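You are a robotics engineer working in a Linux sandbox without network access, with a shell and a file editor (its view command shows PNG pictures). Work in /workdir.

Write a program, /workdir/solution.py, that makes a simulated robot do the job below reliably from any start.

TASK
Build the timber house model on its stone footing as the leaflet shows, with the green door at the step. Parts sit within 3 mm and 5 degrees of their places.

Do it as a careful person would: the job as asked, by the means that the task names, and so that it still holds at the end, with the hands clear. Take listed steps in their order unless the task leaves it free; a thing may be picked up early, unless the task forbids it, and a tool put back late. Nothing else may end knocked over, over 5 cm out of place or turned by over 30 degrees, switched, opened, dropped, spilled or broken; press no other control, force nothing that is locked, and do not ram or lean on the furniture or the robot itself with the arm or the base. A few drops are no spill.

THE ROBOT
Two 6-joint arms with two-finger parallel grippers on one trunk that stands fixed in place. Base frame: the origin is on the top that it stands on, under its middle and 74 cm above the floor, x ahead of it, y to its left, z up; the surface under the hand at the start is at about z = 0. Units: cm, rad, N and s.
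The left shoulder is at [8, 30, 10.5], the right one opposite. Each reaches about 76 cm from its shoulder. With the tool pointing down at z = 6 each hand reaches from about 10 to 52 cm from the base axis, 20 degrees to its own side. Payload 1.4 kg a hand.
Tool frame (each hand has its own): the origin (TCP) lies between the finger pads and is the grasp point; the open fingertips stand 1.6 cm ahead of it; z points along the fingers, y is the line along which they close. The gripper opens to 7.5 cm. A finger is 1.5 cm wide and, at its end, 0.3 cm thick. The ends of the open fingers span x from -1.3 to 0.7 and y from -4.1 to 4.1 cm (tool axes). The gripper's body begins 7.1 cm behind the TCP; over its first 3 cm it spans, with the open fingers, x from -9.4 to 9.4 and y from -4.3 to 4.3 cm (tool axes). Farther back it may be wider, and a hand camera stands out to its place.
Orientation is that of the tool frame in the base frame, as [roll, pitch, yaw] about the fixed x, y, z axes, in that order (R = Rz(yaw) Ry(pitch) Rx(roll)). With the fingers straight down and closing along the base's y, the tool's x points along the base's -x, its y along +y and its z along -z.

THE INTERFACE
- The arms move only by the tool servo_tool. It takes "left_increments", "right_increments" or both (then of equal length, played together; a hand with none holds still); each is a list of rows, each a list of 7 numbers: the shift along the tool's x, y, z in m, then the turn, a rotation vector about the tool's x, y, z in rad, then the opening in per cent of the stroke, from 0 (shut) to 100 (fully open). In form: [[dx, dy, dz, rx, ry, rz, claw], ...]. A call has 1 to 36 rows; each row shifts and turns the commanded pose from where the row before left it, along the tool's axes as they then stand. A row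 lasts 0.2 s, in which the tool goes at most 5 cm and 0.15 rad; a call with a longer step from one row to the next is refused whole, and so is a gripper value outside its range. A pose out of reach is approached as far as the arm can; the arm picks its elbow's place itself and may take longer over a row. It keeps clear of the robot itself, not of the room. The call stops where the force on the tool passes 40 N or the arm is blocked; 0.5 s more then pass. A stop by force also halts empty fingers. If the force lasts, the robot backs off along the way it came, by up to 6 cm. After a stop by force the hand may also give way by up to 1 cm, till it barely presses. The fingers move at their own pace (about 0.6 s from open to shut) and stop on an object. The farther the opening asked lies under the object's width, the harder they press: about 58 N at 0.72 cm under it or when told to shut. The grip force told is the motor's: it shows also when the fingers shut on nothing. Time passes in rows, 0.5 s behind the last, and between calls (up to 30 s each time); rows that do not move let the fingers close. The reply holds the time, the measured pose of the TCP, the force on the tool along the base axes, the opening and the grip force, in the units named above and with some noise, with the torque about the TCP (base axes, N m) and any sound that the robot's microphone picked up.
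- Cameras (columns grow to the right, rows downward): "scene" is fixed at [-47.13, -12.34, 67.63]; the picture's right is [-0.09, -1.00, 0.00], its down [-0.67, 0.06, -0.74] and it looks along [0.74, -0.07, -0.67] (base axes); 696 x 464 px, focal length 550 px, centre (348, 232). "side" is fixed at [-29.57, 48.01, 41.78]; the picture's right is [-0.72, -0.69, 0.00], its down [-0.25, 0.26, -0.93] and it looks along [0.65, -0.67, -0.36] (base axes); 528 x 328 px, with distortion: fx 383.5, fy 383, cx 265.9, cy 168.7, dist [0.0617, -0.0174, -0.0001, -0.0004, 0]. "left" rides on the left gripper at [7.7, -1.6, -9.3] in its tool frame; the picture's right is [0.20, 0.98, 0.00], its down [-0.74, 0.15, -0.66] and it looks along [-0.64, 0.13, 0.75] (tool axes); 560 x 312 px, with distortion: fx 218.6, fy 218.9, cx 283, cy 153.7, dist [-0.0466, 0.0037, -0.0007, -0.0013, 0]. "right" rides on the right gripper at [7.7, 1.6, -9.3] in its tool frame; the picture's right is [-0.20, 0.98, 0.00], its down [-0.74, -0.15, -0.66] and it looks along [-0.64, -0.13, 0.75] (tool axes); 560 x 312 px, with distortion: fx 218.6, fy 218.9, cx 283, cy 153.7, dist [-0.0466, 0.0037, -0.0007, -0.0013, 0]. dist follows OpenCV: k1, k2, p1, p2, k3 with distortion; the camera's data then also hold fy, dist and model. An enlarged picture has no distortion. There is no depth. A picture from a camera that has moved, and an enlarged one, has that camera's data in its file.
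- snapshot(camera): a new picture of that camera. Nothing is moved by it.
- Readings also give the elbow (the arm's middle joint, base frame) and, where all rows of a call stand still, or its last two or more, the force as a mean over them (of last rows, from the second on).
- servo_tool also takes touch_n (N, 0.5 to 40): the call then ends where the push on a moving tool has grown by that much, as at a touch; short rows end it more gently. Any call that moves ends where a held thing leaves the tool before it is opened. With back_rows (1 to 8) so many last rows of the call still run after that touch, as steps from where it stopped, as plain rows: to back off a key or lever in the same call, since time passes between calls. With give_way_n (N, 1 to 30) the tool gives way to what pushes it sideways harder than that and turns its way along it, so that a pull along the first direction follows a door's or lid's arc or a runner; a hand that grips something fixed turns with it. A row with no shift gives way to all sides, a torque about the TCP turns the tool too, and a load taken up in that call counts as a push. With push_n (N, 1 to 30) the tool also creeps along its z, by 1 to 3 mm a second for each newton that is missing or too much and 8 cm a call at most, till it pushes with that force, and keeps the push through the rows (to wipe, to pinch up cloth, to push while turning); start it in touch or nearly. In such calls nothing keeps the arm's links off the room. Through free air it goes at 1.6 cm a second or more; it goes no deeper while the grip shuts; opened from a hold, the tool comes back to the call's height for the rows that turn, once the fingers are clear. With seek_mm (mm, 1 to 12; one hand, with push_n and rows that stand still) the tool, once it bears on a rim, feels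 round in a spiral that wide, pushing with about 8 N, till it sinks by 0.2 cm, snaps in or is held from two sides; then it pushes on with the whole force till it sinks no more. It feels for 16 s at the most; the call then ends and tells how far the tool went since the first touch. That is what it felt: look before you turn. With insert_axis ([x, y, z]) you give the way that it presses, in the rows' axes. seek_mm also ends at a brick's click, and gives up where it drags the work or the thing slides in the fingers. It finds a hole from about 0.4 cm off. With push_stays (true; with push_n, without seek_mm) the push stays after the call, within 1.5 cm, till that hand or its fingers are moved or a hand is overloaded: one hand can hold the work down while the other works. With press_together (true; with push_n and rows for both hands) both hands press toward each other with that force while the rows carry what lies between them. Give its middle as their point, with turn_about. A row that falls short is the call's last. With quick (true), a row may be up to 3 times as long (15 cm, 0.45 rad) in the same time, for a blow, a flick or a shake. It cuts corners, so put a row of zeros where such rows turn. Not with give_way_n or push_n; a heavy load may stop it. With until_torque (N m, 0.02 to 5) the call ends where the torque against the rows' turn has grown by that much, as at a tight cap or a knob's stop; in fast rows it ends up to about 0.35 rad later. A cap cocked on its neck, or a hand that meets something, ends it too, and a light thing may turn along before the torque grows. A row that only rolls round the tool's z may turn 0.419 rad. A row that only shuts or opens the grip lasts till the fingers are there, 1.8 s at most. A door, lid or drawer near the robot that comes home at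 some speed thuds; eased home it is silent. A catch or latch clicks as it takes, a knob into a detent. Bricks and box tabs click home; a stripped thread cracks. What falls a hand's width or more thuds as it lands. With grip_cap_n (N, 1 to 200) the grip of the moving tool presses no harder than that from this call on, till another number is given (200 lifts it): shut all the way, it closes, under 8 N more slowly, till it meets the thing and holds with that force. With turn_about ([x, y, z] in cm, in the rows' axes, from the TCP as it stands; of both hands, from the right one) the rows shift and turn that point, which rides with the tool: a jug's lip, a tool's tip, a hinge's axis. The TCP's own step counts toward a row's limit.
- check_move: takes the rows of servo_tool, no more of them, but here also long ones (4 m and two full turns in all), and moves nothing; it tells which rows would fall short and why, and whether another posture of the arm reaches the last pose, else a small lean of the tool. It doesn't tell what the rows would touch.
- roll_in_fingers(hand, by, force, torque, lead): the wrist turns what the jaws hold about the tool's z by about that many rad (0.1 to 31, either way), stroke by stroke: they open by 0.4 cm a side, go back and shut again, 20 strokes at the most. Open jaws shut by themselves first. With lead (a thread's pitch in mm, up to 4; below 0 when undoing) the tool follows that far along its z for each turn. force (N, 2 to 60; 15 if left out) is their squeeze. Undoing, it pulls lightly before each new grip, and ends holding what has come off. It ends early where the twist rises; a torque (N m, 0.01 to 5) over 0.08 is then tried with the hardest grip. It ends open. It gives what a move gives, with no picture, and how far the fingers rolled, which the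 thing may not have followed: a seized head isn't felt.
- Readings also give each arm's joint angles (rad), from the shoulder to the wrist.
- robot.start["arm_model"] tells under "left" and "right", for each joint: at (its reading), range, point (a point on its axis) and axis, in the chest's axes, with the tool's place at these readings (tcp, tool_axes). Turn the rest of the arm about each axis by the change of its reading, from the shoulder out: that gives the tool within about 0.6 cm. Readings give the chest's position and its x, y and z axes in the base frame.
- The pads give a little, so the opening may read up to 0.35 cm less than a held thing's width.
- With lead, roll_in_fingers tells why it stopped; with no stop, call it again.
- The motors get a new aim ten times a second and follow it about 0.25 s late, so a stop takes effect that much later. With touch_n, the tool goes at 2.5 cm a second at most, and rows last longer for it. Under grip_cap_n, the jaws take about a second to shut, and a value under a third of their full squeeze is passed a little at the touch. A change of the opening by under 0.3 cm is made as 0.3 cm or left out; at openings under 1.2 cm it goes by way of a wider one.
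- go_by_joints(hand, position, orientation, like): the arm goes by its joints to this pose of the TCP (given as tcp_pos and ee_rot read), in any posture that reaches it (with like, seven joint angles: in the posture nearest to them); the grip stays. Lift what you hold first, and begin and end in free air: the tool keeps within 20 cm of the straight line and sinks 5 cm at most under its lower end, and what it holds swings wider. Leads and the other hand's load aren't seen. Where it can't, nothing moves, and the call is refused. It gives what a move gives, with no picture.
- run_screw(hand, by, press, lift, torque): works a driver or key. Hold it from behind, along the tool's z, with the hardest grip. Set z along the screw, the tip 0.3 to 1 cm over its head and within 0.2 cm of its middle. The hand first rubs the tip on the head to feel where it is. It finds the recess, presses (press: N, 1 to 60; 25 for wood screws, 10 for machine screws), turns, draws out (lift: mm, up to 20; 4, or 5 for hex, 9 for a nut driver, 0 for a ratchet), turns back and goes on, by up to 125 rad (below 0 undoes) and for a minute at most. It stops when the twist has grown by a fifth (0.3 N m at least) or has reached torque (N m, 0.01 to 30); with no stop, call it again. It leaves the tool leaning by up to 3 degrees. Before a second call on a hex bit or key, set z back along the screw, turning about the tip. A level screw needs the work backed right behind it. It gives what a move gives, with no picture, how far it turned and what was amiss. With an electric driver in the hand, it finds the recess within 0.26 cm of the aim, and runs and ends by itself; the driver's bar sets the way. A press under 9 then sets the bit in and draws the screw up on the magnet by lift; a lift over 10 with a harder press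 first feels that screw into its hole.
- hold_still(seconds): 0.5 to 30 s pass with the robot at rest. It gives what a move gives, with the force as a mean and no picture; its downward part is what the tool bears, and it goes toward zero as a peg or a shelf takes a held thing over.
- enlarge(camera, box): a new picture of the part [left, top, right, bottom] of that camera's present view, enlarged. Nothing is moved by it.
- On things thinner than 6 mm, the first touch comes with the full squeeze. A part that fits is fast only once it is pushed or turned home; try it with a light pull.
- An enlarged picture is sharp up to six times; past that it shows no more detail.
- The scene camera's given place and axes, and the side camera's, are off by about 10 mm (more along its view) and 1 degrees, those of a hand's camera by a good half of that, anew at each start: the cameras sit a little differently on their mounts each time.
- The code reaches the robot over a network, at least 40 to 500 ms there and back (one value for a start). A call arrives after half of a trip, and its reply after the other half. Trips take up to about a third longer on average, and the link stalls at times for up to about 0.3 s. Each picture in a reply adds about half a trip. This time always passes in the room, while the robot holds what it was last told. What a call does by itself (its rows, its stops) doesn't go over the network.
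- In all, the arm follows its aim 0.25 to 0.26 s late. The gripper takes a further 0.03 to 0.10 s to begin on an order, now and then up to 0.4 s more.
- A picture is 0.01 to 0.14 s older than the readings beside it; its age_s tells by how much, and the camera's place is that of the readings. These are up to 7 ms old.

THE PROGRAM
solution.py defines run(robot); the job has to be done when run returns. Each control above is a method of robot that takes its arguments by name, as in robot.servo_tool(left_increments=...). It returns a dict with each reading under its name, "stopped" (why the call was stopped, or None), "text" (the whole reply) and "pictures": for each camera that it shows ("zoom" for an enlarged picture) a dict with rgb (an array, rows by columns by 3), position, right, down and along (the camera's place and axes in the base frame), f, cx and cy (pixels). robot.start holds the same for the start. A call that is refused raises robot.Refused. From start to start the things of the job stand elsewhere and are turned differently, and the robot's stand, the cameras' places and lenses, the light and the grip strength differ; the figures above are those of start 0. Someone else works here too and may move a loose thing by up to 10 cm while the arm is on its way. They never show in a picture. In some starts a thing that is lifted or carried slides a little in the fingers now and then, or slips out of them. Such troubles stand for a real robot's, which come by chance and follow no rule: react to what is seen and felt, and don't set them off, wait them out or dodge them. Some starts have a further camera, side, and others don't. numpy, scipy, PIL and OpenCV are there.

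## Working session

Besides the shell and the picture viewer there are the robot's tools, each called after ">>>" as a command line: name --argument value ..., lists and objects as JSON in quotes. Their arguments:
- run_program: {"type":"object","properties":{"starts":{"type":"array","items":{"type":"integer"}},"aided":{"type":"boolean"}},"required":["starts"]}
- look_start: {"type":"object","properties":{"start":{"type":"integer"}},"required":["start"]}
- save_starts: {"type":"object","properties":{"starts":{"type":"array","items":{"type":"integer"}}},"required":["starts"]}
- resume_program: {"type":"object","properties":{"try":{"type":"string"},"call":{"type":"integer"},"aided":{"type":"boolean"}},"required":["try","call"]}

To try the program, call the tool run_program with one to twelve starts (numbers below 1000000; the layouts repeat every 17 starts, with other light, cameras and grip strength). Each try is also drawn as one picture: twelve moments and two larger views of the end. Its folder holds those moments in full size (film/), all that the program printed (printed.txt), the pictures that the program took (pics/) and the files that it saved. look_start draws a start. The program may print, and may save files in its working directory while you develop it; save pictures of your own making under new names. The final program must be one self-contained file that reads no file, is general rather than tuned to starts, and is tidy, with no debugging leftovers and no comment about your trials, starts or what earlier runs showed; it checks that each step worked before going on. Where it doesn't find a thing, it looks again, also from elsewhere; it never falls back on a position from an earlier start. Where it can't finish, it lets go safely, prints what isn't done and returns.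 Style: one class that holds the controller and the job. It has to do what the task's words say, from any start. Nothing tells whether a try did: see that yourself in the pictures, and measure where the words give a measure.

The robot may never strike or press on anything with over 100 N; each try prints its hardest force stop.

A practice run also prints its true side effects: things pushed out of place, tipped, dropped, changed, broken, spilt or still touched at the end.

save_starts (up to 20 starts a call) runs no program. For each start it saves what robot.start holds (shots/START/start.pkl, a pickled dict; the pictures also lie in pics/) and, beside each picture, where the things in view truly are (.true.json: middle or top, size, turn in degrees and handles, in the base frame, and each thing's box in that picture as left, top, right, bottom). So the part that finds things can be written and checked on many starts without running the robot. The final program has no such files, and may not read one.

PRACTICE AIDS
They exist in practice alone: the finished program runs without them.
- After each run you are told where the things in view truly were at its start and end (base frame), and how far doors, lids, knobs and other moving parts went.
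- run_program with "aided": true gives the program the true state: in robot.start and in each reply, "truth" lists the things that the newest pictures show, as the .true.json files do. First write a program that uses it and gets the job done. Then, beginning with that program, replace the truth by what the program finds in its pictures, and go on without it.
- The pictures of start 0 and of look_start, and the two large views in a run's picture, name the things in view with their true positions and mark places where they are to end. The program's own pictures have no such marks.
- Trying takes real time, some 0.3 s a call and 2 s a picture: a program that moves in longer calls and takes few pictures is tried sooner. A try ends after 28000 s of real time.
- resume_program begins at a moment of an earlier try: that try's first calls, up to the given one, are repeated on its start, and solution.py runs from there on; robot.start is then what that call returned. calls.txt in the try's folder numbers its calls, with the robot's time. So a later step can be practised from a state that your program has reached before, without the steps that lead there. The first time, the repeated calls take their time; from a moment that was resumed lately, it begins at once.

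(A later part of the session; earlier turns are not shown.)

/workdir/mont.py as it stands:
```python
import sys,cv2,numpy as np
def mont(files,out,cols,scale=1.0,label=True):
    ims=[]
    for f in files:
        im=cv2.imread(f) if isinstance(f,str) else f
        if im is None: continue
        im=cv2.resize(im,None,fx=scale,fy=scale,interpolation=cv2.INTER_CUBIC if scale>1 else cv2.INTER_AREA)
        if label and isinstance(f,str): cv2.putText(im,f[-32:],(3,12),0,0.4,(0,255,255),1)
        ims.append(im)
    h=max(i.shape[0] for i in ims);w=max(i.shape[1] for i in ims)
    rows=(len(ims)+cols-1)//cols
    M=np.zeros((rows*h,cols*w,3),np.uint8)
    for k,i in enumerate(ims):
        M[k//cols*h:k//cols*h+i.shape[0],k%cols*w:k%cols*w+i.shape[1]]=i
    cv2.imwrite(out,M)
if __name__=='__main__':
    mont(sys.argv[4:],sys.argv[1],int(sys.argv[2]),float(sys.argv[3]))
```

>>> run_program --starts '[3,22]' --aided true

```text
start 3: the program ran to its end; ended at 934 s after 540 calls; force stops 1, the hardest at 40 N; side effects: house gable0 is still touched; picture: runs/017_start3/film.png
truly, at the start (base frame, cm): stone footing middle [35.0, 16.6, 1.3], turned -105.0 degrees; corner post middle [21.8, 31.1, 4.9], turned -75.0 degrees; corner post middle [25.2, 37.7, 4.9], turned -28.0 degrees; corner post middle [19.0, 46.4, 4.9], turned -94.0 degrees; corner post middle [21.9, 50.6, 4.9], turned -1.0 degrees; window wall middle [34.6, 38.4, 3.9], turned -7.0 degrees; end wall middle [33.9, 32.9, 3.9], turned -7.0 degrees; end wall middle [35.2, 43.9, 3.9], turned -7.0 degrees; door wall middle [35.8, 49.3, 3.9], turned -7.0 degrees; wall plate middle [9.1, 5.7, 0.5], turned -85.0 degrees; wall plate middle [16.8, -3.2, 0.5], turned -92.0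 degrees; gable middle [39.4, -2.2, 2.3], turned -83.0 degrees; gable middle [41.4, -8.7, 2.3], turned -99.0 degrees; ridge beam middle [28.6, -7.8, 2.6], turned -94.0 degrees; roof middle [41.6, -24.7, 3.2], turned -112.0 degrees; chimney middle [23.7, -13.4, 1.5], turned -56.0 degrees
truly, at the end (base frame, cm): stone footing middle [35.0, 16.6, 1.3], turned -105.0 degrees; corner post middle [29.6, 11.9, 5.7], turned -15.0 degrees; corner post middle [32.7, 23.5, 5.7], turned -105.0 degrees; corner post middle [40.4, 21.4, 5.7], turned 165.0 degrees; corner post middle [37.3, 9.8, 5.7], turned 75.0 degrees; window wall middle [42.9, 15.0, 2.3], turned 120.0 degrees; end wall middle [36.4, 22.5, 5.4], turned 82.0 degrees; end wall middle [33.4, 10.9, 5.3], turned -15.0 degrees; door wall middle [31.2, 17.8, 5.3], turned -105.0 degrees; wall plate middle [31.2, 17.7, 9.3], turned -105.0 degrees; wall plate middle [38.9, 15.6, 9.1], turned 75.0 degrees; gable middle [39.4, -2.2, 2.3], turned -83.0 degrees; gable middle [41.4, -8.7, 2.3], turned -99.0 degrees; ridge beam middle [28.6, -7.8, 2.6], turned -94.0 degrees; roof middle [41.6, -24.7, 3.2], turned -112.0 degrees; house leaflet middle [58.1, 21.0, 13.3], turned -92.0 degrees
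~^^^^^^^^^
  File "solution.py", line 1519, in pick
    raise RuntimeError(f"the {thing.kind} is not gripped")
RuntimeError: the gable is not gripped

END call 540 clock 934 cpu 263

start 22: the program ran to its end; ended at 1040 s after 710 calls; force stops 0; side effects: none; picture: runs/017_start22/film.png
truly, at the start (base frame, cm): stone footing middle [35.6, 12.7, 1.3], turned -93.0 degrees; corner post middle [20.6, 30.3, 4.9], turned -70.0 degrees; corner post middle [35.2, 26.2, 4.9], turned 18.0 degrees; corner post middle [26.2, 39.1, 4.9], turned -106.0 degrees; corner post middle [27.9, 56.0, 4.9], turned 17.0 degrees; window wall middle [37.8, 41.6, 3.9], turned -8.0 degrees; end wall middle [37.1, 36.1, 3.9], turned -8.0 degrees; end wall middle [38.5, 47.0, 3.9], turned -8.0 degrees; door wall middle [39.3, 52.5, 3.9], turned -8.0 degrees; wall plate middle [20.1, 5.9, 0.5], turned -93.0 degrees; wall plate middle [24.7, -8.0, 0.5], turned -90.0 degrees; gable middle [38.8, -1.6, 2.3], turned -99.0 degrees; gable middle [40.5, -6.5, 2.3], turned -90.0 degrees; ridge beam middle [28.8, -9.8, 2.6], turned -84.0 degrees; roof middle [48.9, -20.4, 3.2], turned -102.0 degrees; chimney middle [28.4, -22.3, 1.5], turned -79.0 degrees
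truly, at the end (base frame, cm): stone footing middle [35.6, 12.7, 1.3], turned -93.0 degrees; corner post middle [32.0, 18.9, 5.7], turned -93.0 degrees; corner post middle [39.3, 6.4, 5.7], turned 85.0 degrees; corner post middle [40.0, 18.4, 5.7], turned 177.0 degrees; corner post middle [31.3, 6.9, 5.7], turned -3.0 degrees; window wall middle [39.7, 12.5, 5.3], turned -93.0 degrees; end wall middle [36.0, 18.6, 5.3], turned -4.0 degrees; end wall middle [35.3, 6.7, 5.3], turned -4.0 degrees; door wall middle [31.7, 13.0, 5.3], turned -93.0 degrees; wall plate middle [39.6, 12.4, 9.1], turned 87.0 degrees; wall plate middle [31.7, 12.9, 9.1], turned -94.0 degrees; gable middle [36.0, 18.7, 11.9], turned -94.0 degrees; gable middle [35.3, 6.7, 11.9], turned -93.0 degrees; ridge beam middle [35.7, 12.7, 15.0], turned -93.0 degrees; roof middle [35.7, 12.8, 13.0], turned -93.0 degrees; chimney middle [35.6, 12.7, 17.7], turned -4.0 degrees
END call 710 clock 1040 cpu 267
```

```bash
cd /workdir; grep -v -E "^ +steer |^ +\[ ?-?[0-9]" runs/017_start3/log.txt | cut -c1-170 | sed -n '/FOUND/,$p' | head -230
```

```text
FOUND [('footing', [35.1, 17.1]), ('roof', [42.0, -24.1]), ('plate', [17.1, -2.8]), ('ridge beam', [28.9, -7.2]), ('plate', [9.3, 6.0]), ('leaflet', [57.7, 21.7]), ('rack
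=== STEP post [-6.  4.] call 96 clock 323 cpu 150
PLAN post left 7.7 [18.8 46.7 -0. ] direct
      [d22 c99] err [-0.14 -0.08 -0.  ] yaw 1 tilt 0.0/0
      [d23 c100] err [-0.13 -0.08 -0.  ] yaw 1 tilt 0.0/0
      steered 0.02 [ 1. -9.  6. -6.  2.  6.]
      [d24 c103] err [-0.13 -0.08 -0.  ] yaw 1 tilt 0.0/0
      steered 0.06 [ 2. -9.  7. -5.  1.  3.]
   picked -0.11 1.94
   hold [-0.1  0.  -0. ] [-0.06  0.   -0.26  0.   -0.01  0.  ]
      [d25 c107] err [-0.15 -0.07  0.02] yaw 1 tilt 0.2/0
      [d26 c111] err [-0.06 -0.01  0.09] yaw 0 tilt 0.8/1
      [d27 c115] err [-0.04  0.    0.12] yaw 0 tilt 0.7/1
   misfit [0.48 3.42] 49.2 0.88 [-0.8  0.9 -0.5]
      steered 0.06 [ 0.  0.  6. -6.  3.  7.]
      [d28 c120] err [-0.05 -0.01  0.04] yaw 0 tilt 0.2/0
   misfit [0.12 1.44] 40.3 0.87 [ 0.3 -0.8  0.4]
      steered 0.07 [-1. -7.  6. -6.  1.  1.]
      [d29 c125] err [-0.09  0.02  0.12] yaw -0 tilt 0.4/0
   misfit [0.06 1.72] 42.0 0.87 [ 1.  -0.1 -0.1]
      [d30 c130] err [0.   0.03 0.1 ] yaw -0 tilt 0.1/0
   misfit [0.03 0.5 ] 23.6 0.87 [0.5 0.  0.4]
      [d31 c135] err [-0.03 -0.07  0.11] yaw -0 tilt 0.1/0
   misfit [0.05 0.11] 21.2 0.9 [ 0.7 -0.1  2.6]
      [d32 c141] err [-0.02 -0.07  0.  ] yaw -0 tilt 0.1/0
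   released [ 0.02  0.02  0.   -0.    0.   -0.  ] 93.1 0.83
=== STEP post [6. 4.] call 141 clock 378 cpu 161
PLAN post left 7.0 [21.7 51.   0. ] direct
      [d33 c145] err [-0.1  -0.06  0.  ] yaw 0 tilt 0.0/0
      [d34 c146] err [-0.13 -0.07  0.  ] yaw 0 tilt 0.0/0
      steered 0.1 [-1.  5. -3.  1.  3.  8.]
      [d35 c149] err [-0.14 -0.08  0.  ] yaw 1 tilt 0.0/0
      steered 0.11 [-1.  6. -3.  1.  3.  9.]
   picked -0.07 1.94
   hold [ 0.2 -0.   0.8] [ 0.05 -0.   -0.16 -0.   -0.   -0.  ]
      [d36 c153] err [-0.12 -0.14 -0.06] yaw -1 tilt 0.7/0
      [d37 c157] err [ 0.05  0.   -0.01] yaw -0 tilt 1.1/1
      [d38 c160] err [ 0.02 -0.04  0.06] yaw -0 tilt 1.1/1
   misfit [0.31 3.46] 27.9 0.86 [ 1.  -0.2  1.3]
      steered 0.05 [-1. -2.  5. -6. -0.  1.]
      [d39 c164] err [-0.03  0.02  0.07] yaw -0 tilt 0.2/0
   misfit [0.07 1.57] 27.9 0.87 [-0.3 -0.6  0.6]
      [d40 c168] err [-0.02 -0.05  0.11] yaw -0 tilt 0.4/0
   misfit [0.02 0.51] 14.9 0.73 [0.2 0.2 1.7]
      [d41 c172] err [-0.02 -0.06  0.02] yaw 0 tilt 0.4/0
   misfit [0.01 0.02] 11.8 0.89 [ 1.2 -1.   2.5]
      [d42 c177] err [ 0.   -0.06 -0.01] yaw -0 tilt 0.1/0
   released [-0.02  0.   -0.01 -0.   -0.   -0.  ] 71.8 0.85
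=== STEP post [-6. -4.] call 177 clock 435 cpu 169
PLAN post left 7.9 [25.2 38.1  0. ] direct
      [d43 c181] err [-0.03 -0.07 -0.  ] yaw 1 tilt 0.0/0
      [d44 c182] err [ 0.03 -0.03 -0.  ] yaw 1 tilt 0.0/0
      steered 0.12 [ 3. -0. -1. -3.  1.  9.]
      [d45 c184] err [ 0.02 -0.03 -0.  ] yaw 1 tilt 0.0/0
      steered 0.05 [ 1. -5.  0. -2.  1.  8.]
   picked -0.19 1.94
   hold [ 0.1 -0.   0.4] [ 0.03 -0.   -0.25 -0.   -0.   -0.  ]
      [d46 c189] err [-0.12 -0.03 -0.03] yaw 0 tilt 0.2/0
      [d47 c193] err [ 0.   -0.08  0.02] yaw 0 tilt 0.9/0
      [d48 c196] err [-0.01 -0.07  0.04] yaw 0 tilt 0.8/0
   misfit [0.13 3.44] 29.6 0.92 [-1.   0.1  0.2]
      steered 0.04 [-1. -2.  3. -4. -0.  2.]
      [d49 c201] err [-0.03 -0.07  0.11] yaw -0 tilt 0.2/0
   misfit [0.01 1.61] 29.0 0.89 [ 0.  -0.6  1.2]
      [d50 c205] err [-0.06 -0.09  0.03] yaw -0 tilt 0.2/0
   misfit [0.04 0.53] 15.9 0.8 [ 0.5 -0.2  0.3]
      [d51 c209] err [-0.03 -0.07  0.01] yaw 0 tilt 0.4/0
   misfit [0.04 0.01] 15.4 0.78 [ 0.9 -0.7  3.6]
      [d52 c214] err [ 0.03 -0.08  0.01] yaw -0 tilt 0.0/0
   released [ 0.01  0.04  0.01 -0.   -0.   -0.  ] 70.7 0.88
=== STEP post [ 6. -4.] call 214 clock 493 cpu 178
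PLAN post left 7.6 [21.8 31.5  0. ] direct
      [d53 c218] err [-0.03 -0.12  0.  ] yaw 1 tilt 0.0/0
      [d54 c219] err [-0.02 -0.12  0.  ] yaw 0 tilt 0.0/0
      steered 0.15 [ 7. -2.  3. -4.  1. 10.]
      [d55 c221] err [-0.02 -0.12  0.  ] yaw 0 tilt 0.0/0
      steered 0.13 [ 7. -3.  3. -4.  2. 13.]
   picked -0.1 1.94
   hold [ 0.2 -0.   0.4] [-0.11 -0.   -0.2  -0.    0.   -0.  ]
      [d56 c225] err [-0.06 -0.17 -0.  ] yaw -0 tilt 0.3/0
      [d57 c229] err [ 0.03 -0.01  0.07] yaw -0 tilt 0.1/1
      [d58 c233] err [0.01 0.   0.11] yaw 0 tilt 0.4/1
   misfit [0.63 3.01] 39.6 0.97 [-0.9  0.5 -1.2]
      steered 0.09 [-2. -6. 11. -8. -3.  6.]
      [d59 c238] err [-0.04  0.01  0.03] yaw 1 tilt 0.1/0
   misfit [0.13 1.53] 36.8 0.96 [ 0.5 -0.2  0.4]
      steered 0.05 [-1. -3.  6. -8. -1.  0.]
      [d60 c243] err [-0.    0.01  0.12] yaw -0 tilt 0.2/0
   misfit [0.05 1.52] 35.5 0.94 [-0.5 -0.5  0.6]
      [d61 c248] err [-0.01 -0.03  0.04] yaw -0 tilt 0.2/0
   misfit [0.04 0.44] 16.3 0.95 [-1.5 -0.5  0.4]
      [d62 c253] err [ 0.04 -0.07  0.02] yaw -0 tilt 0.2/0
   misfit [0.04 0.02] 14.9 0.93 [-0.4 -0.1  3.7]
      [d63 c259] err [ 0.03 -0.05  0.01] yaw -0 tilt 0.1/0
   released [ 0.03  0.03  0.01  0.    0.   -0.  ] 89.7 0.87
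=== STEP window wall [0. 4.] call 259 clock 546 cpu 188
PLAN window wall left 6.2 [34.5 38.9  0.6] direct
      [d64 c263] err [-0.06 -0.06 -0.07] yaw 0 tilt 0.1/0
      [d65 c264] err [-0.07 -0.04 -0.07] yaw 0 tilt 0.1/0
      steered 0.14 [  2.  -3.   6. -10.   1.   6.]
      [d66 c266] err [-0.07 -0.04 -0.07] yaw 0 tilt 0.1/0
      steered 0.08 [  1.  -4.   7. -10.   2.   7.]
   picked -0.14 0.54
   hold [ 0.3 -0.   0.5] [ 0.02 -0.   -0.16 -0.    0.   -0.  ]
      [d67 c270] err [-0.9  -0.02  2.  ] yaw 1 tilt 2.0/17
      [d68 c274] err [-0.11  0.88  1.93] yaw 4 tilt 4.4/17
      [d69 c278] err [-0.11  0.85  1.87] yaw 4 tilt 4.5/17
   misfit [ 0.34 10.33] 75.5 0.1 [-0.7  0.9 -0.9]
      steered 0.1 [ -0. -10.   7.  -3.   2.   9.]
      [d70 c284] err [-0.06  0.9   1.91] yaw 3 tilt 3.4/19
   misfit [0.71 9.06] 78.0 0.1 [ 0.4 -0.2  4.8]
      steered 0.29 [-3. -3. -0.  9.  0.  4.]
      [d71 c294] err [0.32 1.63 2.28] yaw 3 tilt 0.4/30
   misfit [0.29 7.23] 77.7 0.04 [-0.6  2.3  9.1]
      steered 0.08 [ 5.  1. -9.  9.  9.  6.]
      [d72 c299] err [0.37 1.69 2.33] yaw 3 tilt 0.2/31
   misfit [0.03 7.28] 75.4 0.03 [-1.1  3.   7.7]
      [d73 c304] err [0.17 1.74 2.26] yaw 4 tilt 1.8/31
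   misfit [0.11 7.21] 74.1 0.06 [1.  1.5 7.7]
      [d74 c309] err [0.56 2.73 0.25] yaw 11 tilt 5.1/53
   misfit [1.77 3.21] 56.1 0.06 [-2.1  5.2 21.5]
   STOPPED stopped in row 2 (left hand): the force on the tool passed its limit at 40 N (the readings are from after the stop); the commanded pose is now the measured one
      [d75 c315] err [-0.28  1.39 -3.  ] yaw 15 tilt 0.7/56
   released [ 0.05  0.13 -0.05 -0.01 -0.01  0.02] 52.8 0.06
=== STEP end wall [-6.  0.] call 315 clock 625 cpu 204
PLAN end wall left 7.5 [34.  33.4  0.6] direct
      [d76 c319] err [-0.03 -0.09 -0.07] yaw -0 tilt 0.4/0
      [d77 c320] err [-0.03 -0.07 -0.07] yaw 0 tilt 0.4/0
      steered 0.1 [-0. -1.  4. -6. -5.  0.]
      [d78 c322] err [-0.03 -0.07 -0.07] yaw 0 tilt 0.4/0
      steered 0.12 [ 0. -1.  4. -8. -5.  0.]
   picked -0.16 0.54
   hold [-0.1  0.  -0.2] [-0.14 -0.   -0.14  0.    0.    0.  ]
      [d79 c326] err [ 0.04 -0.06 -0.03] yaw 0 tilt 0.5/0
      [d80 c330] err [0.   0.01 0.05] yaw -0 tilt 0.3/0
      [d81 c333] err [0.02 0.02 0.03] yaw -0 tilt 0.3/0
   misfit [ 0.15 10.28] 33.8 0.81 [-1.2  0.8 -0.9]
      steered 0.1 [2. 2. 1. 1. 0. 1.]
      [d82 c338] err [-0.08  0.    0.04] yaw -0 tilt 2.6/3
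   misfit [0.94 8.5 ] 36.0 0.7 [ 1.7 -0.2  3. ]
      steered 0.06 [ 1.  7. -5.  5. -0.  4.]
      [d83 c345] err [-0.56  0.19 -0.29] yaw -0 tilt 0.1/23
   misfit [0.08 6.96] 30.6 0.1 [ 0.7 -0.8  5.2]
      [d84 c349] err [-0.8   0.2  -0.55] yaw -0 tilt 0.6/35
   misfit [0.41 5.8 ] 25.7 0.1 [-0.3 -0.8  4.5]
      [d85 c353] err [-1.19  0.35 -1.36] yaw 1 tilt 1.1/65
   misfit [ 0.85 -0.01] 16.8 0.01 [-1.1  0.1  3.6]
      [d86 c358] err [ 0.33 -0.03 -0.12] yaw 51 tilt 1.3/91
   released [ 0.06  0.12  0.13 -0.02 -0.01  0.01] 31.8 0.21
=== STEP end wall [6. 0.] call 358 clock 688 cpu 214
PLAN end wall left 7.5 [35.2 44.3  0.6] direct
      [d87 c362] err [-0.04 -0.09 -0.07] yaw -0 tilt 0.2/0
      [d88 c363] err [-0.06 -0.08 -0.07] yaw 0 tilt 0.2/0
      steered 0.14 [  3.  -9.  12. -13.  -2.   2.]
      [d89 c365] err [-0.07 -0.08 -0.08] yaw 0 tilt 0.2/0
      steered 0.09 [  2.  -9.  12. -12.  -1.   3.]
   picked -0.05 0.54
   hold [ 0.  -0.   0.1] [-0.08  0.   -0.16 -0.   -0.   -0.  ]
      [d90 c369] err [-0.11 -0.03 -0.01] yaw 0 tilt 0.3/0
      [d91 c373] err [ 0.01 -0.   -0.01] yaw -0 tilt 0.1/0
      [d92 c377] err [-0.03  0.01  0.03] yaw -0 tilt 0.2/0
   misfit [ 0.14 10.28] 44.3 0.72 [-0.7  0.1 -1.2]
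      steered 0.15 [ 3.  1.  6. -7. -1.  4.]
      [d93 c383] err [-0.02 -0.05  0.06] yaw -0 tilt 0.1/0
   misfit [0.07 7.51] 40.4 0.68 [ 1.7 -0.7  1.6]
      steered 0.05 [ 1. -1.  5. -6.  1.  5.]
      [d94 c389] err [0.03 0.03 0.05] yaw -0 tilt 0.1/0
   misfit [0.05 6.9 ] 40.4 0.69 [ 0.4  0.1 -0.1]
      [d95 c394] err [-0.02 -0.01  0.06] yaw -0 tilt 0.1/0
   misfit [0.04 6.01] 36.5 0.69 [ 0.2 -1.8  1.4]
      [d96 c399] err [ 0.02 -0.05 -0.03] yaw -0 tilt 0.1/0
   misfit [0.05 0.02] 19.6 0.39 [-0.1 -0.1  4.2]
      [d97 c405] err [ 0.04 -0.08 -0.06] yaw -0 tilt 0.5/0
   released [-0.02 -0.02 -0.01 -0.01  0.   -0.  ] 42.5 0.63
=== STEP door wall [ 0. -4.] call 405 clock 749 cpu 225
PLAN door wall left 6.9 [35.8 49.8  0.6] direct
      [d98 c409] err [-0.12 -0.16 -0.07] yaw 0 tilt 0.1/0
      [d99 c410] err [-0.11 -0.15 -0.07] yaw 0 tilt 0.1/0
      steered 0.14 [-0.  1. -1. -3. -2.  4.]
      [d100 c412] err [-0.1  -0.15 -0.07] yaw 0 tilt 0.1/0
      steered 0.12 [ 1. -1. -1. -3. -1.  3.]
   picked 0.05 0.54
   hold [-0.1  0.  -0.1] [-0.04  0.   -0.12  0.    0.    0.  ]
      [d101 c416] err [ 0.   -0.12 -0.13] yaw 0 tilt 0.7/0
      [d102 c420] err [ 0.   -0.05  0.01] yaw 0 tilt 4.5/5
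      [d103 c424] err [ 0.01 -0.07 -0.01] yaw 0 tilt 4.6/5
   misfit [ 0.4  10.35] 90.1 0.86 [ 0.6 -0.3 -0.3]
      steered 0.13 [ 2.  4.  7. -8.  2.  4.]
      [d104 c430] err [ 0.02 -0.11 -0.04] yaw -0 tilt 0.3/0
   misfit [0.14 7.51] 85.4 0.86 [ 1.3 -1.  -0.3]
      steered 0.04 [-1.  2. -0. -1. -2.  0.]
      [d105 c435] err [-0.03 -0.05  0.01] yaw -0 tilt 0.1/0
   misfit [0.05 6.96] 87.0 0.86 [ 1.2 -0.8  0.7]
      [d106 c440] err [ 0.06 -0.09  0.03] yaw -0 tilt 0.1/0
   misfit [0.08 5.88] 79.5 0.84 [ 1.4 -0.8  0.6]
      [d107 c445] err [-0.   -0.11 -0.04] yaw -0 tilt 0.1/0
   misfit [0.08 0.01] 57.1 0.84 [0.6 0.1 4.2]
      [d108 c451] err [ 0.   -0.11 -0.05] yaw -0 tilt 0.1/0
   released [-0.08  0.05 -0.    0.    0.   -0.  ] 82.2 0.88
=== STEP plate [0. 4.] call 451 clock 809 cpu 239
PLAN plate left 6.9 [17.1 -2.9  0. ] direct
      [d109 c455] err [ 0.07 -0.06 -0.01] yaw 0 tilt 0.0/0
      [d110 c456] err [ 0.07 -0.06 -0.01] yaw 0 tilt 0.0/0
      steered 0.1 [ -0.  -4.  13. -12.   2.  -2.]
      [d111 c458] err [ 0.07 -0.07 -0.01] yaw 0 tilt 0.0/0
      steered 0.09 [ -0.  -4.  12. -12.   1.  -2.]
   picked -0.07 1.92
   hold [ 0.2  0.  -0.1] [-0.13  0.   -0.09 -0.    0.    0.  ]
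      [d112 c462] err [ 0.03 -0.04  0.09] yaw 0 tilt 0.7/0
      [d113 c466] err [-0.04 -0.07 -0.01] yaw -0 tilt 1.4/2
      [d114 c470] err [-0.04 -0.08 -0.01] yaw -0 tilt 0.7/2
   misfit [0.14 4.19] 66.6 0.82 [-0.4 -0.6  1. ]
      steered 0.06 [ 0.  2.  1. -2. -1.  5.]
      [d115 c476] err [-0.01 -0.03  0.03] yaw -0 tilt 0.3/1
   misfit [0.06 2.33] 64.4 0.78 [ 1.6 -1.5 -0.2]
      [d116 c481] err [ 0.04 -0.01 -0.02] yaw -0 tilt 0.3/1
   misfit [0.07 1.28] 61.9 0.8 [ 2.  -0.7  0.8]
      [d117 c485] err [-0.02 -0.03  0.02] yaw -0 tilt 0.1/1
   misfit [0.04 0.02] 37.6 0.73 [ 1.8 -0.7  6.1]
      [d118 c491] err [-0.02 -0.02 -0.01] yaw -0 tilt 1.5/0
   released [-0.01 -0.   -0.01 -0.03 -0.   -0.  ] 59.0 0.75
=== STEP plate [ 0. -4.] call 491 clock 862 cpu 250
PLAN plate left 7.1 [9.4 6.  0. ] direct
      [d119 c495] err [ 0.02 -0.03 -0.01] yaw 0 tilt 0.0/0
      [d120 c496] err [ 0.03 -0.04 -0.01] yaw 0 tilt 0.0/0
      steered 0.12 [ 2. -1.  8. -8.  1.  8.]
      [d121 c498] err [ 0.04 -0.05 -0.01] yaw 1 tilt 0.0/0
      steered 0.09 [ 1. -2.  9. -8.  3.  9.]
   picked -0.04 1.92
   hold [ 0.2 -0.   0.4] [-0.03  0.   -0.04 -0.    0.   -0.  ]
```

View /workdir/runs/017_start22/film.png

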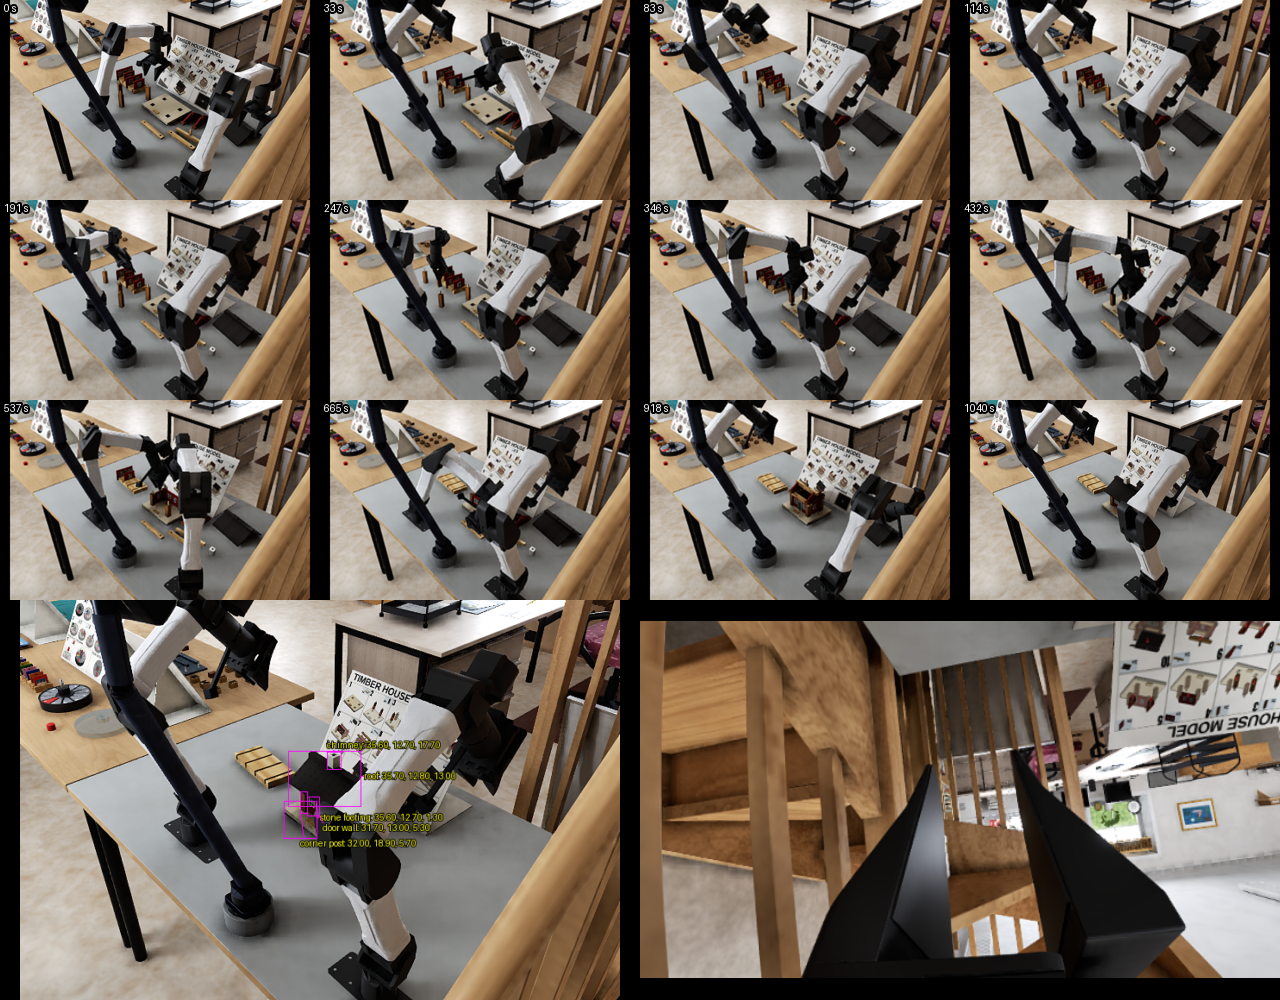

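```bash
cd /workdir && grep -v -E "^ +steer |^ +\[ ?-?[0-9]" runs/017_start3/log.txt | cut -c1-170 | sed -n '/STEP gable/,$p' | head -20;  grep -v -E "^ +steer |^ +\[ ?-?[0-9]" runs/017_start22/log.txt | cut -c1-130 | sed -n '/STEP window/,$p' | grep -v -E "steered|hold" | awk '/\[d/{d=$0; next} {print $0, d; d=""}' | cut -c1-190; ./py - <<'E'
from mont import mont
import cv2,glob
r='runs/017_start3/'
ims=[cv2.imread(glob.glob(r+'d%03d_*'%n)[0]) for n in (66,67)]
import numpy as np
a=cv2.imread(glob.glob(r+'d082_*')[0])
cv2.imwrite('v/a.jpg',np.vstack([np.hstack(ims),a]))
E
```

```text
=== STEP gable [-6.  0.] call 531 clock 912 cpu 262
PLAN gable left 5.6 [39.7 -1.8 -0. ] direct
      [d129 c535] err [-0.03 -0.05  0.03] yaw 0 tilt 0.0/0
      [d130 c536] err [-0.03 -0.05  0.03] yaw 0 tilt 0.0/0
      steered 0.14 [ 2.  5.  7. -6.  2.  5.]
      [d131 c538] err [-0.03 -0.04  0.03] yaw 0 tilt 0.0/0
      steered 0.14 [-0.  5.  7. -7.  4.  4.]
   picked -0.13 1.89
Traceback (most recent call last):
  File "solution.py", line 1716, in run
    b.build()
    ~~~~~~~^^
  File "solution.py", line 1611, in build
    self.install(kind, place)
    ~~~~~~~~~~~~^^^^^^^^^^^^^
  File "solution.py", line 1710, in install
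    return HouseBuilder.install(s, kind, place)
           ~~~~~~~~~~~~~~~~~~~~^^^^^^^^^^^^^^^^
  File "solution.py", line 1601, in install
    self.pick(plan)
=== STEP window wall [0. 4.] call 229 clock 425 cpu 154 
PLAN window wall left 6.9 [37.7 41.   0.6] direct 
   picked 0.09 0.54       [d49 c236] err [-0.19 -0.   -0.06] yaw 1 tilt 0.1/0
   misfit [ 0.49 10.56] 65.1 0.72 [-2.6  0.7 -1.1]       [d52 c248] err [0.03 0.03 0.01] yaw 0 tilt 0.5/0
   misfit [0.06 7.64] 61.2 0.7 [ 1.5 -0.7  0.4]       [d53 c255] err [ 0.03  0.06 -0.01] yaw 1 tilt 0.1/0
   misfit [0.02 6.99] 59.1 0.71 [1.6 0.  0.1]       [d54 c260] err [-0.02  0.08  0.04] yaw 1 tilt 0.2/0
   misfit [0.04 6.01] 53.2 0.68 [ 1.3 -0.6  0.5]       [d55 c265] err [ 0.01  0.08 -0.04] yaw -0 tilt 0.3/0
   misfit [0.08 0.01] 28.5 0.62 [0.5 0.6 2.5]       [d56 c270] err [ 0.04  0.11 -0.04] yaw -0 tilt 0.6/0
   released [-0.04  0.08 -0.01  0.   -0.   -0.  ] 59.2 0.76       [d57 c276] err [-0.03  0.13 -0.06] yaw -0 tilt 0.2/0
=== STEP end wall [-6.  0.] call 276 clock 485 cpu 165 
PLAN end wall left 7.5 [36.9 35.5  0.6] direct 
   picked -0.03 0.54       [d60 c283] err [-0.21  0.01 -0.07] yaw 1 tilt 0.3/0
   misfit [ 0.06 10.71] 46.0 0.81 [-0.1 -0.3 -0.3]       [d63 c295] err [-0.06  0.02  0.06] yaw 0 tilt 0.4/0
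   misfit [0.1  7.63] 48.3 0.83 [ 1.  -1.3  0.8]       [d64 c301] err [-0.08  0.1  -0.02] yaw 1 tilt 0.2/0
   misfit [0.08 7.07] 46.2 0.83 [0.  0.8 0.3]       [d65 c306] err [-0.04  0.05  0.02] yaw 1 tilt 0.1/0
   misfit [0.03 5.97] 43.4 0.8 [ 0.9 -0.4  0.1]       [d66 c311] err [-0.09  0.03  0.02] yaw 1 tilt 0.4/0
   misfit [0.03 0.03] 22.9 0.58 [0.2 0.7 2.4]       [d67 c316] err [-0.05  0.01 -0.02] yaw 1 tilt 0.2/0
   released [ 0.04 -0.05 -0.01 -0.01  0.   -0.  ] 45.3 0.71       [d68 c322] err [-0.04  0.08 -0.06] yaw 1 tilt 0.7/0
=== STEP end wall [6. 0.] call 322 clock 537 cpu 175 
PLAN end wall left 7.4 [38.5 46.5  0.6] direct 
   picked -0.02 0.5       [d71 c329] err [-0.24  0.12 -0.06] yaw 1 tilt 0.1/0
   misfit [ 0.18 10.88] 42.9 0.76 [-0.9  0.3  0. ]       [d74 c341] err [0.11 0.07 0.03] yaw 1 tilt 1.0/1
   misfit [0.1  7.64] 39.8 0.76 [ 1.2 -1.1  1.4]       [d75 c347] err [ 0.08  0.11 -0.01] yaw 1 tilt 0.1/0
   misfit [0.05 6.96] 40.8 0.76 [ 0.8 -2.1  0.8]       [d76 c352] err [0.03 0.08 0.01] yaw 1 tilt 0.1/0
   misfit [0.02 5.98] 37.1 0.73 [ 0.7 -0.6  0.4]       [d77 c357] err [0.1  0.1  0.03] yaw 1 tilt 0.1/0
   misfit [0.09 0.  ] 20.0 0.47 [ 0.1 -1.5  3.2]       [d78 c362] err [ 0.03  0.09 -0.05] yaw -0 tilt 0.1/0
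   released [ 0.04  0.08 -0.01 -0.    0.    0.  ] 41.8 0.67       [d79 c368] err [ 0.04  0.1  -0.06] yaw 0 tilt 0.2/0
=== STEP door wall [ 0. -4.] call 368 clock 590 cpu 185 
PLAN door wall left 7.4 [39.3 51.9  0.6] direct 
   picked -0.0 0.54       [d82 c375] err [-0.11  0.08 -0.05] yaw 1 tilt 0.1/0
   misfit [ 0.26 10.21] 50.2 0.58 [ 1.2 -0.6  0.4]       [d85 c386] err [-0.05 -0.03  0.26] yaw 1 tilt 0.3/0
   misfit [0.06 7.52] 50.1 0.83 [ 1.9 -0.1  1.2]       [d86 c391] err [ 0.02 -0.02 -0.03] yaw 0 tilt 0.7/1
   misfit [0.09 7.01] 49.2 0.85 [ 1.7 -0.8  0.3]       [d87 c395] err [-0.04  0.03  0.06] yaw 0 tilt 0.3/0
   misfit [0.07 5.96] 46.3 0.86 [0.7 0.2 1.1]       [d88 c399] err [ 0.01 -0.04  0.01] yaw 0 tilt 0.5/0
   misfit [0.13 0.02] 25.2 0.82 [ 0.9 -0.3  2.6]       [d89 c403] err [-0.03 -0.02 -0.03] yaw 0 tilt 0.4/0
   released [-0.08  0.08  0.    0.    0.    0.01] 49.9 0.86       [d90 c408] err [-0.02 -0.02 -0.05] yaw 0 tilt 0.1/0
=== STEP plate [0. 4.] call 408 clock 648 cpu 197 
PLAN plate left 7.8 [19.7  5.6  0. ] direct 
   picked 0.05 1.91       [d93 c415] err [ 0.05 -0.09 -0.01] yaw 0 tilt 0.0/0
   misfit [0.41 4.07] 54.2 0.84 [-1.3  1.1 -1.3]       [d96 c426] err [-0.04  0.02 -0.03] yaw 0 tilt 0.2/0
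   misfit [0.09 2.39] 46.7 0.86 [0.7 0.1 0.2]       [d97 c431] err [-0.04  0.11 -0.01] yaw -0 tilt 0.2/0
   misfit [0.1  1.25] 49.6 0.88 [-0.5 -0.8  0.1]       [d98 c435] err [0.04 0.1  0.05] yaw -0 tilt 0.2/1
   misfit [0.07 0.03] 33.5 0.89 [ 0.2 -0.3  2.4]       [d99 c439] err [-0.03  0.02  0.03] yaw -0 tilt 0.3/1
   released [ 0.07 -0.02  0.02 -0.   -0.   -0.  ] 49.1 0.88       [d100 c444] err [-0.02  0.03  0.02] yaw -0 tilt 0.3/0
=== STEP plate [ 0. -4.] call 444 clock 702 cpu 207 
PLAN plate right 4.9 [24.1 -8.4 -0. ] direct 
   picked 0.05 1.87       [d103 c451] err [ 0.15 -0.05 -0.02] yaw 1 tilt 0.0/0
   misfit [0.47 3.97] 91.8 0.85 [-0.4 -0.7  0.1]       [d106 c463] err [-0.04 -0.03 -0.03] yaw 0 tilt 0.4/0
   misfit [0.07 2.41] 91.7 0.83 [-0.5  0.2  0.1]       [d107 c471] err [ 0.04 -0.03  0.01] yaw 1 tilt 0.1/0
   misfit [0.08 1.38] 91.1 0.87 [0.3 1.5 1.2]       [d108 c476] err [-0.03  0.02 -0.02] yaw 1 tilt 0.2/0
   misfit [0.06 0.05] 65.3 0.89 [ 0.1 -0.4  0.5]       [d109 c481] err [-0.05 -0.01  0.05] yaw 1 tilt 0.2/0
   released [ 0.02 -0.06  0.02  0.01  0.   -0.  ] 70.6 0.92       [d110 c487] err [-0.03  0.03  0.02] yaw 1 tilt 0.4/0
=== STEP gable [-6.  0.] call 487 clock 757 cpu 219 
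PLAN gable left 5.6 [38.3 -2.2 -0. ] direct 
   picked 0.22 0.76       [d113 c494] err [0.09 0.07 0.03] yaw 1 tilt 0.0/0
   misfit [0.25 2.83] 81.1 0.84 [ 1.3 -1.1  0.9]       [d116 c506] err [-0.    0.08  0.08] yaw 1 tilt 0.3/0
   misfit [0.07 1.46] 80.1 0.83 [ 1.7 -0.9  1.2]       [d117 c511] err [-0.02  0.04  0.01] yaw 1 tilt 0.1/0
   misfit [0.09 0.42] 78.0 0.81 [ 2.3 -0.4  0.4]       [d118 c516] err [-0.02  0.11  0.07] yaw 1 tilt 0.3/0
   misfit [0.07 0.03] 75.8 0.81 [ 0.4 -0.2  0.3]       [d119 c521] err [0.   0.06 0.08] yaw 1 tilt 0.1/0
   released [ 0.06  0.01 -0.    0.   -0.    0.  ] 104.9 0.84       [d120 c527] err [-0.09  0.04  0.05] yaw 1 tilt 0.2/0
=== STEP gable [6. 0.] call 527 clock 806 cpu 231 
PLAN gable left 5.3 [40.  -7.1 -0. ] direct 
   picked -0.16 0.76       [d123 c534] err [0.12 0.09 0.03] yaw 1 tilt 0.0/0
   misfit [0.24 2.65] 82.9 0.89 [ 0.8 -1.5  0.7]       [d126 c546] err [0.1  0.05 0.  ] yaw 0 tilt 0.8/0
   misfit [0.07 1.41] 83.3 0.91 [ 1.3 -0.7  0.7]       [d127 c551] err [0.04 0.07 0.06] yaw 0 tilt 0.3/0
   misfit [0.08 0.44] 82.2 0.87 [ 0.1 -1.4  0.7]       [d128 c556] err [ 0.07  0.06 -0.01] yaw 0 tilt 0.2/0
   misfit [0.07 0.04] 79.9 0.89 [ 2.  -1.1  1.1]       [d129 c561] err [ 0.05  0.09 -0.01] yaw 0 tilt 0.1/0
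   released [ 0.    0.02 -0.    0.   -0.01  0.01] 114.3 0.89       [d130 c567] err [0.08 0.1  0.05] yaw 0 tilt 0.4/0
=== STEP ridge beam [0. 0.] call 567 clock 852 cpu 239 
PLAN ridge beam left 6.7 [ 28.2 -10.2  -0. ] direct 
   picked 0.11 1.12       [d133 c575] err [ 0.15  0.02 -0.02] yaw 0 tilt 0.0/0
   misfit [0.24 3.76] 54.3 0.81 [ 0.3 -0.1  0.3]       [d136 c587] err [0.03 0.07 0.01] yaw 0 tilt 0.2/0
   misfit [0.05 2.34] 51.4 0.86 [ 0.6 -0.4  0.6]       [d137 c592] err [ 0.02  0.04 -0.01] yaw 0 tilt 0.1/1
   misfit [0.12 1.2 ] 48.6 0.9 [ 1.  -1.8  1.9]       [d138 c597] err [0.   0.01 0.05] yaw 0 tilt 0.1/0
   misfit [ 0.08 -0.02] 45.9 0.93 [ 1.3 -1.   0.8]       [d139 c602] err [0.04 0.04 0.03] yaw 0 tilt 0.2/0
   released [-0.06  0.06 -0.07  0.    0.    0.  ] 91.9 0.88       [d140 c608] err [-0.05  0.05 -0.02] yaw 0 tilt 0.2/0
=== STEP roof [0. 0.] call 608 clock 902 cpu 248 
PLAN roof right 5.8 [ 48.2 -21.1  -0. ] direct 
   picked 0.21 1.76       [d143 c615] err [ 0.17  0.16 -0.02] yaw 0 tilt 0.0/0
   misfit [0.54 9.62] 84.2 0.66 [ 1.  -0.9 -0.5]       [d146 c627] err [-0.01  0.03  0.07] yaw 1 tilt 1.5/1
   misfit [0.22 4.41] 82.8 0.59 [1.4 1.8 0.9]       [d147 c635] err [-0.05  0.01  0.05] yaw -0 tilt 0.8/0
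   misfit [0.15 3.9 ] 83.1 0.61 [ 1.7  1.9 -0.3]       [d148 c644] err [-0.01 -0.01 -0.05] yaw -0 tilt 0.4/1
   misfit [0.1  3.93] 84.9 0.57 [1.3 0.3 0.8]       [d149 c651] err [ 0.02  0.04 -0.02] yaw 1 tilt 0.2/1
   misfit [0.15 2.84] 86.7 0.59 [1.3 0.3 0.1]       [d150 c656] err [-0.04  0.1  -0.01] yaw 1 tilt 0.1/1
   misfit [0.24 0.43] 79.8 0.62 [ 1.3 -0.2  4.5]       [d151 c661] err [-0.01  0.03 -0.02] yaw 1 tilt 0.4/1
   released [-0.14 -0.05  0.33 -0.02  0.    0.  ] 93.8 0.64       [d152 c667] err [-0.07  0.04 -0.02] yaw 0 tilt 1.2/0
=== STEP chimney [0. 0.] call 667 clock 982 cpu 261 
PLAN chimney left 7.0 [ 27.8 -22.8   0. ] direct 
   picked -0.18 2.16       [d155 c674] err [ 0.35 -0.1  -0.02] yaw 1 tilt 0.0/0
   misfit [0.39 3.55] 22.5 0.39 [ 0.6 -0.2  0.6]       [d158 c687] err [0.05 0.03 0.2 ] yaw 0 tilt 0.4/1
   misfit [0.05 2.3 ] 25.5 0.37 [ 1.4 -1.   0.8]       [d159 c692] err [0.01 0.04 0.15] yaw 1 tilt 0.3/0
   misfit [0.03 1.01] 28.3 0.71 [ 1.2 -1.6  0.7]       [d160 c697] err [ 0.03  0.02 -0.04] yaw 1 tilt 0.9/0
   misfit [0.04 0.39] 33.0 0.6 [ 0.8 -1.   2.5]       [d161 c702] err [0.02 0.04 0.04] yaw 1 tilt 0.7/1
   released [ 0.05 -0.02  0.35  0.01  0.   -0.  ] 70.6 0.87       [d162 c708] err [0.04 0.05 0.  ] yaw 1 tilt 0.6/0
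```

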